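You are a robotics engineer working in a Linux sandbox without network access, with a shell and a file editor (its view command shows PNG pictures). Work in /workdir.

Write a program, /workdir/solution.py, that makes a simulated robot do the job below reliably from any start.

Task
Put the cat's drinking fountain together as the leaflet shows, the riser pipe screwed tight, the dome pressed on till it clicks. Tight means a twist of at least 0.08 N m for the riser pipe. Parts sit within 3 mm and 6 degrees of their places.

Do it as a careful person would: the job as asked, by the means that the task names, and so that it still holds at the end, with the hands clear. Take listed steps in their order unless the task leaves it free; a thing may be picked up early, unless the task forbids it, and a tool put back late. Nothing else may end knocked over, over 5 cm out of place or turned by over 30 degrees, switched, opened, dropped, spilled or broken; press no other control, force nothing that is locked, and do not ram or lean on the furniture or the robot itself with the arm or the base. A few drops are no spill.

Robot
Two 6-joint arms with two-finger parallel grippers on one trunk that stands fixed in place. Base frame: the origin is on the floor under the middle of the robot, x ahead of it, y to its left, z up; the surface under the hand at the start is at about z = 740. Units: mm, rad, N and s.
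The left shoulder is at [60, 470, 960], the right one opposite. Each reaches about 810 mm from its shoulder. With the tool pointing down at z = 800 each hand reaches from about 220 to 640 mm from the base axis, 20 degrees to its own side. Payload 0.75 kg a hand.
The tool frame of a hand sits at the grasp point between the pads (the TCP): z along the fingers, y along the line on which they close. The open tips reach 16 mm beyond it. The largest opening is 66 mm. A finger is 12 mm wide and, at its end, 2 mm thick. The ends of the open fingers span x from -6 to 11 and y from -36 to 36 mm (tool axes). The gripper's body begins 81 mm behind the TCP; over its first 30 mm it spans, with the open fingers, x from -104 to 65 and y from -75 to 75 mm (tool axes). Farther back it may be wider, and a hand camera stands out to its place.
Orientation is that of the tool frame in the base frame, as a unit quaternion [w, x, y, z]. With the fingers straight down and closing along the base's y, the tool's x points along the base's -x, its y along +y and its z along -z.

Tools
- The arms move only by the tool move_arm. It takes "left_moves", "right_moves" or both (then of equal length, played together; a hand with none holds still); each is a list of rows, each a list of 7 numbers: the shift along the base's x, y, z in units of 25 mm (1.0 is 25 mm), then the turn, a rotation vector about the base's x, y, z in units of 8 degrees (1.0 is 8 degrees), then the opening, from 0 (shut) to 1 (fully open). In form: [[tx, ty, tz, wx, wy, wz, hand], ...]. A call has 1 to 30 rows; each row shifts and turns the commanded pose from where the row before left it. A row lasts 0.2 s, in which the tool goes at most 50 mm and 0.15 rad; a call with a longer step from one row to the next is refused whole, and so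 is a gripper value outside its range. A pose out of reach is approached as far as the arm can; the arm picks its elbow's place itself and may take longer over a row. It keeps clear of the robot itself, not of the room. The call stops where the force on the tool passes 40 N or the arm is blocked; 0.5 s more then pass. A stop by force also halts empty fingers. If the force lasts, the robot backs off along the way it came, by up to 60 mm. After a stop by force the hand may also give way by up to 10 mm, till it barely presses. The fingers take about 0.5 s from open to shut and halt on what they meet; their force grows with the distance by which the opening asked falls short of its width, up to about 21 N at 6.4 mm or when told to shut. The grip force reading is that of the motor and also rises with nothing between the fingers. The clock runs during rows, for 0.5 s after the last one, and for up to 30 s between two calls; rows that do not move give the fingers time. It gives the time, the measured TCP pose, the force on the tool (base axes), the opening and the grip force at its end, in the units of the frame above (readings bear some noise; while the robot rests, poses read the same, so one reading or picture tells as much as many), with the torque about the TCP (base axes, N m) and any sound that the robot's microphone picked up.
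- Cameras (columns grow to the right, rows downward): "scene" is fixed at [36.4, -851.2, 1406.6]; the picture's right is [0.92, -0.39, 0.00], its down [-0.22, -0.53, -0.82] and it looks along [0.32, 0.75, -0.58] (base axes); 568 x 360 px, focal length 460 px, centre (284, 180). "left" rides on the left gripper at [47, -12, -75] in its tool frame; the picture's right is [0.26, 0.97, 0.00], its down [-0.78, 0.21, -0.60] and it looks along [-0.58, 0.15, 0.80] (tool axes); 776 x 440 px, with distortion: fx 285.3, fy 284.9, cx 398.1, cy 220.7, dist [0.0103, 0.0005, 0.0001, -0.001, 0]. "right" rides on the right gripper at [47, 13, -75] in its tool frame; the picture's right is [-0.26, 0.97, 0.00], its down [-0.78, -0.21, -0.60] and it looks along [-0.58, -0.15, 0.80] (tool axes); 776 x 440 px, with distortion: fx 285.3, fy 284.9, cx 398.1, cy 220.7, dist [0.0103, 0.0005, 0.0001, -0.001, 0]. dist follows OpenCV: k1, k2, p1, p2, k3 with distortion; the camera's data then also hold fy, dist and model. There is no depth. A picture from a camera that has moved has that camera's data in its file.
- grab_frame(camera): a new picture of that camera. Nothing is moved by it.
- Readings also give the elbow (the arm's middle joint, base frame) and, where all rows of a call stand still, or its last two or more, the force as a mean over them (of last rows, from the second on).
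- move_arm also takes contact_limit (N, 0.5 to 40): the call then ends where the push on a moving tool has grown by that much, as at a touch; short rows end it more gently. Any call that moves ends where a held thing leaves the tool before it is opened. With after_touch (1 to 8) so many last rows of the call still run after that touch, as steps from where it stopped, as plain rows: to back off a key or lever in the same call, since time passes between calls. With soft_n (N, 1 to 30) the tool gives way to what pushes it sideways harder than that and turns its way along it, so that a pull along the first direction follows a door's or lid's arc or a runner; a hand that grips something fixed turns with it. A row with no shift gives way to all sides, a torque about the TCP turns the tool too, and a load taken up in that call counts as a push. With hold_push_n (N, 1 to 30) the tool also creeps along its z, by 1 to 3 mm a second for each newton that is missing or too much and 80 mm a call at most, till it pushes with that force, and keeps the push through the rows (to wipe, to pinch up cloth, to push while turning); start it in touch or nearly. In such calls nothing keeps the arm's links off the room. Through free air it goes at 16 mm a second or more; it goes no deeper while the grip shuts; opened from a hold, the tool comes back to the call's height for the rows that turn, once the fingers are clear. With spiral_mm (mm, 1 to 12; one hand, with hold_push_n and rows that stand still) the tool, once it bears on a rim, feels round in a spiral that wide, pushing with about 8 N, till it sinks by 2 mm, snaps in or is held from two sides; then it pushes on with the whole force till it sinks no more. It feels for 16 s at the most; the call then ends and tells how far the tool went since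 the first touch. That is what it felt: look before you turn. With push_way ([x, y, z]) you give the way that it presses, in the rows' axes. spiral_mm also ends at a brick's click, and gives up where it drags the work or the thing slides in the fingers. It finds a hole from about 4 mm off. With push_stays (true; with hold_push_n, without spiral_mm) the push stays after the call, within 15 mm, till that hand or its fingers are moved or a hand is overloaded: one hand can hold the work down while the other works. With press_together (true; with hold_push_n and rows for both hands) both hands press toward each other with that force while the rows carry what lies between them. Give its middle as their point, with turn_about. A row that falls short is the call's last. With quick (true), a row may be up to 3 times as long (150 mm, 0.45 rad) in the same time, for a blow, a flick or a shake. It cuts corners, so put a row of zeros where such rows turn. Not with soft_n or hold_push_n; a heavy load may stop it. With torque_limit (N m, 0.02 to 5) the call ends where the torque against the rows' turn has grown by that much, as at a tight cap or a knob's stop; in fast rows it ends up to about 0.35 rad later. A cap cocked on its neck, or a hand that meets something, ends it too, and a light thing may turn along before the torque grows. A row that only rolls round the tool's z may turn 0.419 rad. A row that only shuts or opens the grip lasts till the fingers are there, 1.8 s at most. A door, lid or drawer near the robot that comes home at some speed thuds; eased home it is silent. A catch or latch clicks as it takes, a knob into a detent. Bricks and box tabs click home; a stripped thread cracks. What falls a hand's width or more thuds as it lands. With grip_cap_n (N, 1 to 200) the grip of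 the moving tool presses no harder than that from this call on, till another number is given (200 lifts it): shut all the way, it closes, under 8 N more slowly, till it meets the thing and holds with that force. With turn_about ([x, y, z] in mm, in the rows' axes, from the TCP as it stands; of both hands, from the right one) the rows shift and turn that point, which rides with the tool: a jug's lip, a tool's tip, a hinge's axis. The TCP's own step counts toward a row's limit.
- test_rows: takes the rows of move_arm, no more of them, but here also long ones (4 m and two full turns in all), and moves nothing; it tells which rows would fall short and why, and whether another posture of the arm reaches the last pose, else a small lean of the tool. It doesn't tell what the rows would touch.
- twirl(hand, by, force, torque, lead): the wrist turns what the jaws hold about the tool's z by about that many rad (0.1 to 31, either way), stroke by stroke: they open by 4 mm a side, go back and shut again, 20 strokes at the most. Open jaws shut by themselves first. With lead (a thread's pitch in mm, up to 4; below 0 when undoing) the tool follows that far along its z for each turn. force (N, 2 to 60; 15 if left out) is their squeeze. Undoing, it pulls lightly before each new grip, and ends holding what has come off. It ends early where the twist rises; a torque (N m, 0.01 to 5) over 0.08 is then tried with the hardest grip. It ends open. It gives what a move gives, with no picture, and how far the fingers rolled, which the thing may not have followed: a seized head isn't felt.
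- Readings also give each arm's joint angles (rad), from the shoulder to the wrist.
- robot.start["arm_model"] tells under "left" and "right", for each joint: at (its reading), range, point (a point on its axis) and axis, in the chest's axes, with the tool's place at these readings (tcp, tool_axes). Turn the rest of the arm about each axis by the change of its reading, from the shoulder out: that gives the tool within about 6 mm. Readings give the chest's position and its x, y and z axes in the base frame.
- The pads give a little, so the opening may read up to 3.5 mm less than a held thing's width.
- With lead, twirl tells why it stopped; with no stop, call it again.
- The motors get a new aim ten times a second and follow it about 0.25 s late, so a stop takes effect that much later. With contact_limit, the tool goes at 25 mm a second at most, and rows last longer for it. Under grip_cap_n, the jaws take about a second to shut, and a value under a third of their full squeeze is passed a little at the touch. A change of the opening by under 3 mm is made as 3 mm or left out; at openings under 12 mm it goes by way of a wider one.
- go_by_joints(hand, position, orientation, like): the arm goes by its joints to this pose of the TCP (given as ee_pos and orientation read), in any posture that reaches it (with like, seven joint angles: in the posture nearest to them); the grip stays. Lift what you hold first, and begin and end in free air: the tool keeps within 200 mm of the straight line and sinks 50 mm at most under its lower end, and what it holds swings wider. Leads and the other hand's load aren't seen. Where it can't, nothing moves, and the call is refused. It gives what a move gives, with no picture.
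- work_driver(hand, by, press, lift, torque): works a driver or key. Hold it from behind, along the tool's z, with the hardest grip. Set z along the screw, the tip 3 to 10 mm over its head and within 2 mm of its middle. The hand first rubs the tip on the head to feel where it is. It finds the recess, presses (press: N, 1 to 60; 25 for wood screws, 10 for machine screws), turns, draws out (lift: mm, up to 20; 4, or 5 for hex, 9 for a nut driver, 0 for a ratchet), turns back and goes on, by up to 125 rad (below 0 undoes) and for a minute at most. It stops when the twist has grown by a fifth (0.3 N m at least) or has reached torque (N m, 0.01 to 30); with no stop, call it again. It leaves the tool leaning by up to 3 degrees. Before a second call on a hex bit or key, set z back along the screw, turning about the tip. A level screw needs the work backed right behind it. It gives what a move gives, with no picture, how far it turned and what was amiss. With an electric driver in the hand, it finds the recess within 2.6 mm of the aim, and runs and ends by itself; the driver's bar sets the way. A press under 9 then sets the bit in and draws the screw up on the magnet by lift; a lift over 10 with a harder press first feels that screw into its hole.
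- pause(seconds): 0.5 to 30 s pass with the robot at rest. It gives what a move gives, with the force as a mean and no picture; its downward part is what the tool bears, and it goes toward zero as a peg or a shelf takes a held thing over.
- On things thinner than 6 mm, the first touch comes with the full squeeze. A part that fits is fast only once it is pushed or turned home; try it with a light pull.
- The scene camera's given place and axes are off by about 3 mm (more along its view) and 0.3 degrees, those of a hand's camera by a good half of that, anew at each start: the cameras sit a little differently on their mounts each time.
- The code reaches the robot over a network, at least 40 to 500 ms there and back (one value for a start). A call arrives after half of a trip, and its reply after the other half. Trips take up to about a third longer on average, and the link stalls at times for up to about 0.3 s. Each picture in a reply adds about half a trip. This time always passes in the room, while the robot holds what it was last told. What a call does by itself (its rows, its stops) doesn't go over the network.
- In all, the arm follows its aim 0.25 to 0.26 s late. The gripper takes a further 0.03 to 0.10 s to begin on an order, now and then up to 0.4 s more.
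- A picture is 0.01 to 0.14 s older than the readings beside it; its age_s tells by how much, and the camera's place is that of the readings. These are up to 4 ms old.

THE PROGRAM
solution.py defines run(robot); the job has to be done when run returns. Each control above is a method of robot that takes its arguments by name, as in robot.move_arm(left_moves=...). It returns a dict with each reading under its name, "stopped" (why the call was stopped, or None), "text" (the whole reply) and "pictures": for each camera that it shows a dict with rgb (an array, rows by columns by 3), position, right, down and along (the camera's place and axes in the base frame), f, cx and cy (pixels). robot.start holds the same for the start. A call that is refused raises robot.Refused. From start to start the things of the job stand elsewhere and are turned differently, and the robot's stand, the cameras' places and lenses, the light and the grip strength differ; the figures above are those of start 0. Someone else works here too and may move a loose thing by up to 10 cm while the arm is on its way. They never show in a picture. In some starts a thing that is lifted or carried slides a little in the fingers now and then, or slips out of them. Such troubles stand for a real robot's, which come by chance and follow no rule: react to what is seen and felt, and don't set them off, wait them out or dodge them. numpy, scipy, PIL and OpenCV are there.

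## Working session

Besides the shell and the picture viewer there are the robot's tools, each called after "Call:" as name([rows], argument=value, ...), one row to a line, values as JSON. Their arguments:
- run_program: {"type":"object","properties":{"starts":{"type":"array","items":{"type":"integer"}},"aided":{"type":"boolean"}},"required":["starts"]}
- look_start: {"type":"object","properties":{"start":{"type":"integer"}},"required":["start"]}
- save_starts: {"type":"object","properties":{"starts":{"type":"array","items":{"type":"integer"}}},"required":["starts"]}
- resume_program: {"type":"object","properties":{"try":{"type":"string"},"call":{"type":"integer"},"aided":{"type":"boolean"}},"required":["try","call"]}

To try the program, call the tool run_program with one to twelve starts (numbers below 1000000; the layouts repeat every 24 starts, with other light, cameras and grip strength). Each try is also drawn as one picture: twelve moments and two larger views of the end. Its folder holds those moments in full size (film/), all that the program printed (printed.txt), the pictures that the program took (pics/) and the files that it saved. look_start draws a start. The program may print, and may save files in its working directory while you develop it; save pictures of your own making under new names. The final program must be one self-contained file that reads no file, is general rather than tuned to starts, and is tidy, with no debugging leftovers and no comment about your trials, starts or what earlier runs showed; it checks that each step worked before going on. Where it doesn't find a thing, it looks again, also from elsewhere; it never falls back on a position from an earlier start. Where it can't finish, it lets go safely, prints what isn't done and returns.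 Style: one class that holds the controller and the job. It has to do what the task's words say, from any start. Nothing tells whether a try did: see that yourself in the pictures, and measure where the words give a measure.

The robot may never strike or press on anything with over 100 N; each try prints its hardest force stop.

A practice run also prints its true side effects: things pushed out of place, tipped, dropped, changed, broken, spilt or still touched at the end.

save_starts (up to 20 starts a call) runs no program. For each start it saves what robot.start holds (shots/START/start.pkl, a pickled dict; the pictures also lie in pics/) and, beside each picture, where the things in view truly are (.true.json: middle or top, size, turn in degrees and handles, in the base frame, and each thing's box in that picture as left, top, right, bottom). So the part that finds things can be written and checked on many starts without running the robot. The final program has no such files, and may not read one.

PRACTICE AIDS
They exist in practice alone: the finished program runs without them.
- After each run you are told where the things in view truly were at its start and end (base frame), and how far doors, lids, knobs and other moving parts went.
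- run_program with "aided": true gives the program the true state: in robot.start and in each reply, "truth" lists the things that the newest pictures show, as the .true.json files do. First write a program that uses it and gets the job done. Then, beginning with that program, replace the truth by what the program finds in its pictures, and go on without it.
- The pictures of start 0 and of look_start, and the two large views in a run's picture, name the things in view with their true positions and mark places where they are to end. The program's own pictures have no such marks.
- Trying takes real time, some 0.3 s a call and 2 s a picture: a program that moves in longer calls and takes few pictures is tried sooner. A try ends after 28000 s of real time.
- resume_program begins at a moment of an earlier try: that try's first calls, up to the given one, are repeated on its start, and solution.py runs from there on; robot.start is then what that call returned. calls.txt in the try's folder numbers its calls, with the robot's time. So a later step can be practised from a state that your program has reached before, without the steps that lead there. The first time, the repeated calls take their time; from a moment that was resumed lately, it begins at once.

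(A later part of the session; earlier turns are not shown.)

```bash
cd /workdir; grep -v "try \[" runs/013_start0/printed.txt | cut -c1-210 | head -90
```

```text
   [1] right at [ 290.3 -399.1  990.5] miss [ 0.3  0.9  0.5  0.1 -0.2  0.2] gap 66.1 F [4.2, 2.4, 2.4] t 2.4 
   [2] left at [300.3 270.6 998. ] miss [ 0.3  0.6 -2.   0.3 -0.   0.1] gap 66.1 F [4.8, -4.7, 0.3] t 4.7 
   [3] left saw f:92/0.99 f:101/0.92 S 5 cam [ 1.2  2.5  1.2 -0.1  0.   0.1]
        cand ['deck'] [596.3 190.6] 299 0.96 2 1.0
   [3] left saw deck:299/0.96 S 2 cam [-3.1 -4.4  4.2 -2.7  1.9  1. ]
        cand ['tray 1'] [525.8 191.4] 131 0.82 0 0.82
   [3] left saw tray 1:131/0.82 S 0 cam [-0.  -0.1  0.  -0.   0.   0. ]
        cand ['filter 1'] [264.  156.9] 93 1.0 1 0.85
        cand ['filter 1'] [450.1 289.7] 97 0.92 0 1.0
   [3] left saw filter 1:93/1.00 S 1 cam [-0.6  0.1  1.3  0.1  0.2  0.1]
        cand ['filter 2'] [448.9 291. ] 97 0.92 0 1.0
        cand ['filter 2'] [449. 291.] 97 0.92 0 1.0
   [3] left saw filter 2:97/0.92 S 0 cam [ 0.1  0.  -0.1 -0.  -0.   0. ]
        cand ['foam 1'] [419.8 209.6] 21 1.0 0 1.0
   [3] left saw foam 1:21/1.00 S 0 cam [ 0.1  0.1  0.1 -0.   0.  -0. ]
        cand ['pump'] [474.7 112.8] 39 0.9 0 1.0
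   [3] left saw pump:39/0.90 S 0 cam [ 0.1  0.  -0.1 -0.  -0.  -0. ]
   [4] left at [369.2 271.2 997.2] miss [-0.8  1.2 -2.8  0.1  0.5  0.2] gap 0.0 F [-5.1, 2.8, -1.5] t 10.1 
   [5] left saw filter 2:65/0.86 foam 1:23/1.00 S 1 cam [-0.5 -2.6 -0.2 -0.4  0.   1.2]
        cand ['basin'] [ 583.4 -125.3] 53 0.55 0 0.4
        cand ['foam 2'] [409.3  98. ] 22 0.91 0 1.0
   [5] left saw foam 2:22/0.91 S 0 cam [ 0.  -0.1 -0.1 -0.  -0.  -0. ]
   [6] left at [490.3 270.8 988.5] miss [ 0.3  0.8 -1.5  0.1  0.   0. ] gap 0.0 F [-8.5, 3.3, -2.5] t 13.7 
   [7] left saw deck:89/1.00 filter 2:77/1.00 pump:45/0.73 S 2 cam [ 1.4  0.1 -1.7 -0.  -0.1  0.1]
        cand ['basin'] [579.7 -93. ] 107 0.6 3 0.7
        cand ['basin'] [579.6 -92.9] 107 0.6 3 0.7
   [8] left at [379.9  88.7 981.5] miss [-0.  -1.3  1.4  0.   0.3  0.4] gap 66.1 F [-7.3, 9.4, -3.3] t 18.1 
   [9] left saw deck:74/0.95 filter 2:97/0.97 foam 1:24/1.00 foam 2:24/0.88 pump:46/0.91 S 2 cam [-0.1 -0.7  0.1 -0.1 -0.2  0.1]
        cand ['basin'] [ 579.6 -101.8] 176 0.9 8 0.93
        cand ['basin'] [ 579.7 -101.7] 176 0.9 8 0.93
   [9] left saw basin:176/0.90 S 8 cam [ 0.3  0.2  0.9 -0.3 -0.2  0.1]
   [10] left at [291.3 400.4 991.3] miss [ 1.2  0.6  1.5  0.  -0.3 -0. ] gap 66.1 F [4.6, -2.7, 0.9] t 22.6 
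   [11] right at [ 300.1 -270.6  998.9] miss [ 0.1 -0.6 -1.1 -0.2  0.3 -0.1] gap 66.1 F [-4.5, -3.1, -2.0] t 24.5 
   [12] right saw f:102/0.98 f:93/1.00 S 1 cam [ 0.8  0.7 -0.6  0.1 -0.  -0. ]
   [12] right saw basin:139/0.91 S 5 cam [-3.2 -3.7 11.2  2.1 -0.4  1.5]
        cand ['dish'] [ 602.2 -381.2] 89 0.72 4 0.69
   [12] right saw dish:89/0.72 S 4 cam [ 1.9 -3.2 -2.2  0.6  0.1  0.1]
        cand ['tray 2'] [ 531.2 -372.5] 76 0.91 0 0.49
        cand ['saucer'] [ 451.4 -307.4] 69 1.0 2 1.0
   [12] right saw saucer:69/1.00 S 2 cam [ 1.   0.1 -3.3  0.1 -0.3  0.2]
        cand ['spacer'] [ 326.9 -384.7] 29 0.93 0 1.0
   [12] right saw spacer:29/0.93 S 0 cam [ 0.2 -0.  -0.4  0.  -0.   0. ]
   [13] right at [ 370.  -269.   999.2] miss [-0.1  1.  -0.8 -0.3  0.1 -0.2] gap 0.0 F [-4.9, -2.8, -1.2] t 27.7 
   [14] right saw saucer:54/1.00 foam 2:16/0.94 spacer:21/0.95 S 5 cam [-1.6  1.6 -3.9 -0.1 -0.5  0.2]
        cand ['tray 2'] [ 533.4 -379.4] 85 0.87 0 0.5
        cand ['pipe'] [ 427.8 -403.2] 40 0.85 0 1.0
        cand ['pipe'] [ 427.8 -403.2] 40 0.85 0 1.0
   [14] right saw pipe:40/0.85 S 0 cam [ 0. -0. -0.  0.  0. -0.]
        cand ['dome'] [ 449.9 -474. ] 29 0.97 0 0.91
   [14] right saw dome:29/0.97 S 0 cam [ 0.   0.  -0.2  0.  -0.   0. ]
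   [15] right at [ 489.5 -269.4  990.9] miss [-0.5  0.6  0.8  0.3 -0.2  0.2] gap 0.0 F [-7.9, -3.4, -1.8] t 30.3 
   [16] right saw basin:75/0.69 dish:106/1.00 saucer:61/1.00 dome:24/1.00 S 21 cam [ 1.4 -0.7 -4.   0.3  0.1  0.1]
        cand ['tray 2'] [ 655.1 -355.2] 90 0.66 0 0.5
   [17] right at [381.6 -90.5 980.5] miss [ 1.6 -0.5  0.4  0.1 -0.1 -0.3] gap 66.1 F [-7.7, -9.8, -2.5] t 33.4 
   [18] right saw basin:176/0.96 deck:190/0.91 dish:91/0.86 saucer:67/1.00 filter 1:62/1.00 pipe:19/0.68 S 73 cam [-3.1  4.8  0.9 -0.  -0.4  0.3]
        cand ['tray 2'] [ 517.7 -379.3] 42 0.9 0 0.3
   [19] right at [ 290.2 -399.   990.2] miss [-0.3  1.1  0.6  0.1  0.   0.2] gap 66.1 F [3.7, 2.6, 2.4] t 37.1 
   [20] left at [ 239.8  269.3 1000.2] miss [-0.2 -0.6  0.1  0.2  0.4  0.2] gap 0.0 F [-2.6, 5.2, -2.3] t 39.2 
   [21] left saw filter 1:108/1.00 S 0 cam [-0.1  0.2  0.2  0.   0.   0. ]
        cand ['tray 2'] [ 512.3 -368.2] 14 0.86 0 0.19
   [22] left at [ 528.9  270.4 1002.2] miss [-1.1  0.6  2.3 -0.2 -0.3 -0.1] gap 0.0 F [-8.3, 3.6, -2.5] t 42.5 
   [23] left saw basin:118/0.81 deck:364/1.00 S 11 cam [ 0.6 -0.4 -1.3 -0.1  0.1  0.2]
   [24] left at [330.7 429.4 980.7] miss [ 1.  -0.8  0.2  0.1 -0.3 -0.3] gap 66.1 F [6.0, -1.8, 0.6] t 45.5 
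   [25] left saw deck:29/1.00 filter 1:28/1.00 S 1 cam [-0.5  0.   0.  -0.  -0.1 -0.1]
   [26] left at [449.5 400.  930.3] miss [-0.4 -0.1  0.2 -0.   0.1  0.2] gap 66.1 F [-7.1, 2.0, -0.3] t 47.8 
   [27] left saw filter 2:107/1.00 pump:17/0.94 S 1 cam [ 0.3  0.  -0.3  0.  -0.  -0. ]
   [28] left at [430.5 182.2 932.5] miss [ 0.6  2.2  2.4  0.  -0.   0.5] gap 66.1 F [-6.3, 5.8, -1.4] t 50.6 
   [29] left saw basin:27/0.93 deck:237/1.00 filter 2:130/1.00 foam 1:29/1.00 foam 2:22/1.00 pump:53/0.85 S 4 cam [ 0.1  0.5  0.  -0.  -0.   0.1]
   [30] left at [259.9  59.9 961.7] miss [-0.1 -0.   1.6 -0.1  0.  -0.2] gap 66.1 F [-4.6, 8.6, -1.8] t 53.6 
   [31] left saw basin:58/0.76 deck:132/0.97 filter 1:124/0.93 filter 2:80/1.00 foam 1:23/1.00 S 10 cam [-1.1 -0.2  0.8  0.  -0.2  0.1]
        cand ['tray 2'] [ 521.7 -374.5] 45 0.89 0 0.49
   [32] left at [290.9 398.9 988.7] miss [ 0.6 -0.9 -0.8 -0.1 -0.3 -0. ] gap 66.1 F [3.8, -1.2, 1.3] t 57.2 
   [33] right at [ 241.5 -270.3  998.6] miss [ 1.4 -0.3 -1.3 -0.5  0.3 -0.2] gap 0.0 F [-2.2, -4.3, -1.9] t 59.1 
   [34] right saw spacer:29/0.90 S 1 cam [-0.3 -0.3 -0.  -0.1 -0.  -0. ]
        cand ['tray 2'] [ 534.1 -364.3] 21 1.0 0 0.17
   [35] right at [ 531.3 -269.3 1001.9] miss [ 1.3  0.5  2.  -0.1 -0.   0. ] gap 0.0 F [-8.7, -3.2, -3.4] t 62.4 
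   [36] right saw basin:173/0.73 dish:176/1.00 S 20 cam [ 0.8 -0.1 -0.3  0.2 -0.2 -0.2]
        cand ['tray 2'] [ 543.4 -364.5] 92 0.68 0 0.44
   [37] right at [ 330.1 -429.   980. ] miss [ 0.5  0.9 -0.1  0.1 -0.4  0.1] gap 66.1 F [5.1, 2.1, 0.5] t 65.5 
   [38] right saw dish:111/0.90 pipe:39/0.87 dome:36/0.94 spacer:32/0.91 S 17 cam [ 3.   0.6  0.5 -0.   0.2  0. ]
        cand ['tray 2'] [ 539.2 -369.3] 75 0.95 0 0.44
   [39] right at [ 449.4 -399.   930.1] miss [-0.2  1.   0.1  0.  -0.4  0. ] gap 66.1 F [-6.9, -1.5, -0.9] t 67.9 
   [40] right saw dish:136/0.90 saucer:87/1.00 pipe:33/0.97 dome:43/0.93 S 5 cam [ 0.8  0.2 -0.2 -0.   0.1 -0. ]
        cand ['tray 2'] [ 540.  -369.3] 117 0.81 0 0.49
   [41] right at [ 431.7 -181.   932.2] miss [ 2.2 -1.   2.  -0.1 -0.1 -0.4] gap 66.1 F [-7.8, -5.8, -2.0] t 70.8 
   [42] right saw basin:221/0.77 dish:42/1.00 saucer:92/1.00 pipe:47/0.81 S 10 cam [-0.1 -0.6  0.7  0.1 -0.  -0.1]
        cand ['tray 2'] [ 524.5 -380.7] 113 0.71 0 0.6
   [42] right saw tray 2:113/0.71 S 0 cam [ 0.  0. -0.  0.  0.  0.]
      truth basin [585.0, -87.0, 771.0] [740.0, 802.0] 80.0 0 err [ 7.5  2.8 -0.2] 0.9
      truth deck [603.0, 207.0, 752.0] [744.0, 761.0] -90.0 0 err [4.4 3.7 0.4] 0.5
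```

```bash
cd /workdir; grep -v "try \[" runs/013_start0/printed.txt | cut -c1-200 | sed -n 91,135p; cat > mo.py <<'E'
import sys,cv2,numpy as np,glob
d=glob.glob(f'/workdir/runs/{sys.argv[1]}*')[0]; ims=[cv2.imread(f'{d}/ov/{int(n):03d}.jpg') for n in sys.argv[2:]]
while len(ims)%2 and len(ims)>1: ims.append(ims[0]*0)
cv2.imwrite('/workdir/pics/a.png',np.vstack([np.hstack(ims[k:k+2]) for k in range(0,len(ims),2)]))
E
python mo.py 013 7 16 18 36
```

```text
      truth dish [600.0, -373.0, 757.0] [744.0, 770.0] -90.0 0 err [7.4 2.3 0.7] 0.2
      truth saucer [448.0, -301.0, 753.0] [744.0, 762.0] -90.0 0 err [6.7 1.6 0.1] 88.5
      truth filter 1 [273.0, 160.0, 747.0] [740.0, 755.0] 143.0 0 err [4.8 0.4 1.2] 0.4
      truth filter 2 [452.0, 300.0, 751.0] [744.0, 759.0] -93.0 0 err [3.6 2.7 0.3] 0.5
      truth pipe [423.0, -395.0, 791.0] [744.0, 839.0] -90.0 0 err [7.1 1.6 0.4] 86.2
      truth dome [445.0, -465.0, 755.0] [744.0, 766.0] -90.0 0 err [7.6 1.4 0.7] 83.3
      truth foam 1 [426.0, 218.0, 759.0] [744.0, 774.0] 63.0 0 err [4.5 2.3 0. ] 0.9
      truth foam 2 [417.0, 107.0, 759.0] [744.0, 774.0] -84.0 0 err [5.6 2.  0.1] 0.7
      truth pump [485.0, 124.0, 764.0] [744.0, 785.0] -82.0 0 err [ 5.2  2.6 -0. ] 0.7
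      truth spacer [325.0, -378.0, 751.0] [740.0, 762.0] 77.0 0 err [7.3 1.2 0.4] -76.3
=== basin at call 42, t 70.8
   [43] right at [522.3 -71.7 851.3] miss [ 2.1 -1.1  2.9  0.3 -0.2  0. ] gap 66.1 F [-10.1, -7.9, 0.0] t 75.7 
   [44] right saw basin:315/0.77 deck:311/0.72 filter 2:41/0.76 pump:48/0.85 S 10 cam [ 0.1  0.2 -0.2 -0.   0.   0.1]
   [45] right at [520.7 -70.1 820. ] miss [ 1.3 -0.5  2.4  0.2 -0.3  0.1] gap 36.0 F [1.5, 0.9, 2.2] t 77.7 
   [46] right saw basin:288/0.67 deck:274/0.66 S 4 cam [ 0.1  0.  -0.2  0.   0.1 -0. ]
   [47] right at [518.9 -71.2 801.7] miss [-0.1 -1.6 -1.8 -0.2  0.1 -0.1] gap 36.0 F [-6.0, -5.3, 1.3] t 79.7 
   [48] right at [521.2 -69.  807.6] miss [ 2.2  0.6  4.   0.2 -0.2 -0.1] gap 36.0 F [-2.9, -3.2, 0.6] t 81.1 
   [49] right at [520.3 -69.4 803.6] miss [ 1.3  0.2  0.   0.2 -0.3 -0. ] gap 36.0 F [7.9, 6.6, -0.3] t 82.4 
   [50] right grip 0 gap 3.8 21.3
   [52] right at [235.1 -59.  799.6] miss [18.2 -7.1 -4.1 -0.4 -0.4 -2.6] gap 4.1 F [8.4, 5.5, -1.6] t 90.7 
   [53] right grip 36 gap 36.0 0.0
   [54] right at [230.7 -57.3 842.6] miss [-1.   0.3 -2.2 -0.2  0.3  0.1] gap 36.0 F [0.3, 1.4, -3.7] t 94.5 
   [55] right at [309.3 -53.8 901.6] miss [ 0.5  2.2  1.5  0.3 -0.1  0.3] gap 65.8 F [1.2, 1.6, 2.9] t 98.4 
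   [56] right saw basin:329/0.95 deck:168/0.92 saucer:27/1.00 filter 2:66/1.00 foam 1:22/1.00 foam 2:26/1.00 pump:44/0.93 S 20 cam [-0.4 -0.4  1.2 -0.1  0.2  0.1]
   [57] right at [231.7 -55.1 848.7] miss [ 1.5  0.5  1.1  0.4 -0.2 -0.3] gap 65.8 F [0.5, 1.0, 1.8] t 103.6 
   [58] right saw basin:298/0.71 filter 1:94/0.97 filter 2:36/0.81 S 4 cam [-0.  -0.4  0.4 -0.1  0.1 -0.1]
   [59] right at [231.2 -54.9 816.7] miss [ 1.   0.8 -0.1  0.  -0.1 -0. ] gap 36.0 F [1.7, -0.1, 3.1] t 105.6 
   [60] right saw filter 1:82/0.93 S 1 cam [-0.2 -0.1  0.   0.   0.   0. ]
   [60] right saw basin:249/0.62 S 5 cam [-0.  -0.2  0.4  0.   0.  -0. ]
   [61] right at [231.7 -52.8 804. ] miss [ 0.5  1.2  1.3  0.4 -0.1  0.2] gap 36.0 F [0.1, 0.0, 1.9] t 108.0 
   [62] right at [231.1 -53.8 802.6] miss [-0.1  0.2 -0.2  0.   0.  -0. ] gap 36.0 F [-0.7, -0.9, 1.6] t 109.4 
   [63] right grip 0 gap 4.1 20.7
   [65] right at [230.4 -52.9 802.5] miss [14.3 -7.7 -0.1 -0.5 -0.4 -0.9] gap 3.8 F [2.4, -10.4, 5.5] t 117.7 
   [66] right grip 36 gap 36.0 0.0
   [67] right at [229.3 -52.7 846.7] miss [-1.1 -0.5 -0.6 -0.1  0.1 -0.2] gap 36.0 F [-0.3, 0.5, -3.6] t 121.0 
   [68] right at [301.9 -52.8 900.4] miss [-3.2  1.5  0.7  0.1  0.2  0.4] gap 65.8 F [0.3, 0.1, 1.8] t 124.8 
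   [69] right saw basin:332/0.94 deck:145/0.91 saucer:21/1.00 filter 2:59/1.00 foam 1:22/0.95 foam 2:26/1.00 pump:43/0.98 S 8 cam [-0.2  0.1  0.5  0.   0.1  0.1]
   [70] right at [229.9 -56.3 848. ] miss [ 0.8 -1.1  0.4 -0.   0.1 -0.4] gap 65.8 F [0.4, 2.1, 1.8] t 130.2 
   [71] right saw basin:287/0.69 filter 1:94/0.91 filter 2:38/0.79 S 2 cam [-0.1 -0.3  0.3 -0.   0.1 -0. ]
   [72] right at [229.4 -55.7 815.9] miss [ 0.1 -0.9 -0.9 -0.2  0.3 -0.2] gap 36.0 F [0.6, 0.5, 1.5] t 132.3 
   [73] right saw basin:243/0.63 filter 1:79/0.94 S 1 cam [-0.  -0.2  0.1 -0.   0.  -0. ]
   [74] right at [228.8 -54.5 802.5] miss [-0.6  0.2 -0.3 -0.2 -0.   0.1] gap 36.0 F [0.5, 1.1, 2.7] t 134.2 
   [75] right grip 0 gap 3.8 21.4
   [77] right at [229.6 -54.6 801.4] miss [13.  -9.3 -0.2 -0.6 -0.3 -0.8] gap 3.8 F [1.6, -11.8, 4.0] t 142.5 
   [78] right grip 36 gap 36.0 0.0
```

View /workdir/pics/a.png

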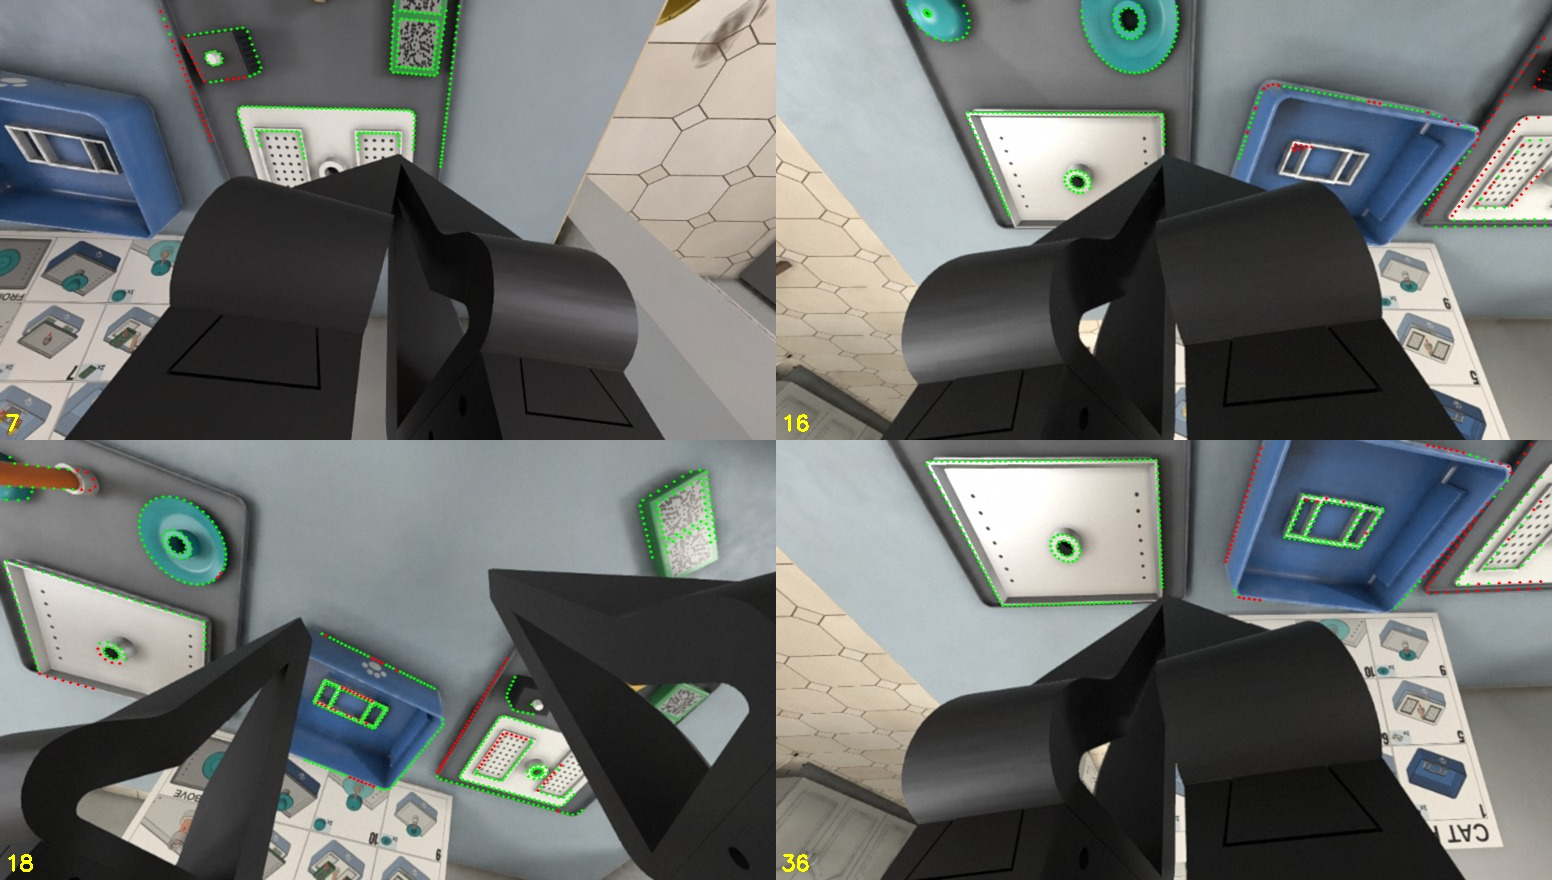

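```bash
cd /workdir; python - <<'E'
import pickle,numpy as np
np.set_printoptions(precision=2,suppress=True,linewidth=200)
st,L=pickle.load(open('runs/013_start0/log.pkl','rb'))
for n,name,k,r in L:
    if n in (50,51,52,53,54,63,64,65,66):
        print(n,name,len(k.get('right_moves',[])),np.sum(k['right_moves'],0)[:6]*[25,25,25,8,8,8],r['right_ee_pos'],r['right_joint angles'],r['right_contact_force'],r['right_wrist_torque'],r['clock'])
print([r for n,_,_,r in L if n==65][0]['text'][:1500])
E
python mo.py 013 44 46 56 60
```

```text
50 move_arm 1 [0. 0. 0. 0. 0. 0.] [514.8, -77.0, 800.1] [0.674, 1.026, 0.0, 0.771, 0.126, 1.243, -0.724] [1.3, 0.9, 0.1] [-0.01, 0.05, 0.16] 83.4
51 move_arm 30 [-293.14   16.33   -5.64   -0.14    0.22   15.37] [245.7, -68.2, 796.3] [1.101, 0.496, 0.0, 1.815, 0.122, 0.707, -0.576] [10.3, 4.6, -0.7] [-0.13, 0.14, -0.1] 90.0
52 move_arm 1 [-9.99  0.58 -0.15 -0.01 -0.01  0.5 ] [233.0, -65.7, 796.4] [1.129, 0.489, 0.0, 1.827, 0.124, 0.702, -0.557] [8.4, 5.5, -1.6] [-0.13, 0.04, -0.13] 90.7
53 move_arm 1 [0. 0. 0. 0. 0. 0.] [229.7, -64.3, 796.6] [1.138, 0.487, 0.0, 1.827, 0.126, 0.702, -0.555] [-1.1, -1.7, -0.2] [0.04, 0.0, -0.03] 92.5
54 move_arm 7 [18.75 -3.89 44.29  0.18 -0.64 -2.69] [229.2, -63.9, 839.6] [1.138, 0.401, 0.0, 1.796, 0.112, 0.824, -0.534] [0.3, 1.4, -3.7] [0.11, 0.0, 0.04] 94.5
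63 move_arm 1 [0. 0. 0. 0. 0. 0.] [231.1, -60.4, 799.7] [1.182, 0.571, 0.0, 1.649, -0.021, 0.96, -0.375] [0.0, -0.3, 3.8] [0.11, 0.08, 0.15] 110.3
64 move_arm 30 [-15.6   11.59   1.37   0.55   0.07   1.59] [230.8, -60.0, 799.8] [1.187, 0.574, 0.0, 1.642, -0.03, 0.969, -0.374] [3.0, -10.2, 4.6] [0.06, 0.05, 0.29] 116.9
65 move_arm 1 [-0.45  0.33  0.01  0.   -0.   -0.  ] [230.7, -59.8, 799.8] [1.189, 0.574, 0.0, 1.642, -0.03, 0.969, -0.372] [2.4, -10.4, 5.5] [-0.02, 0.01, 0.25] 117.7
66 move_arm 1 [0. 0. 0. 0. 0. 0.] [230.6, -59.1, 799.6] [1.189, 0.574, 0.0, 1.641, -0.031, 0.965, -0.372] [2.4, 3.5, -0.3] [-0.07, 0.06, -0.02] 119.1
clock: 117.7
left_ee_pos: [288.6, 405.9, 986.3]
left_orientation: [0.006, 0.036, 0.999, 0.03]
left_contact_force: [0.6, -0.2, -0.4]
left_wrist_torque: [-0.04, -0.02, 0.05]
left_finger_gap: 66.1
left_grip_force: 0.2
left_joint angles: [0.325, -0.368, 0.0, 2.194, -0.063, 1.321, 0.267]
left_elbow: [10.9, 487.0, 1261.0]
right_ee_pos: [230.7, -59.8, 799.8]
right_orientation: [0.014, 0.709, -0.705, 0.019]
right_contact_force: [2.4, -10.4, 5.5]
right_wrist_torque: [-0.02, 0.01, 0.25]
right_finger_gap: 3.8
right_grip_force: 20.5
right_joint angles: [1.189, 0.574, 0.0, 1.642, -0.03, 0.969, -0.372]
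right_elbow: [140.2, -271.9, 1179.8]
right joints allow a turn about the tool's z of: [3.316, -2.618]
chest position: [0.1, -0.1, 960.2]
chest axes: [[1.0, 0.0, -0.0001], [0.0, 1.0, 0.0001], [0.0001, -0.0001, 1.0]]
```

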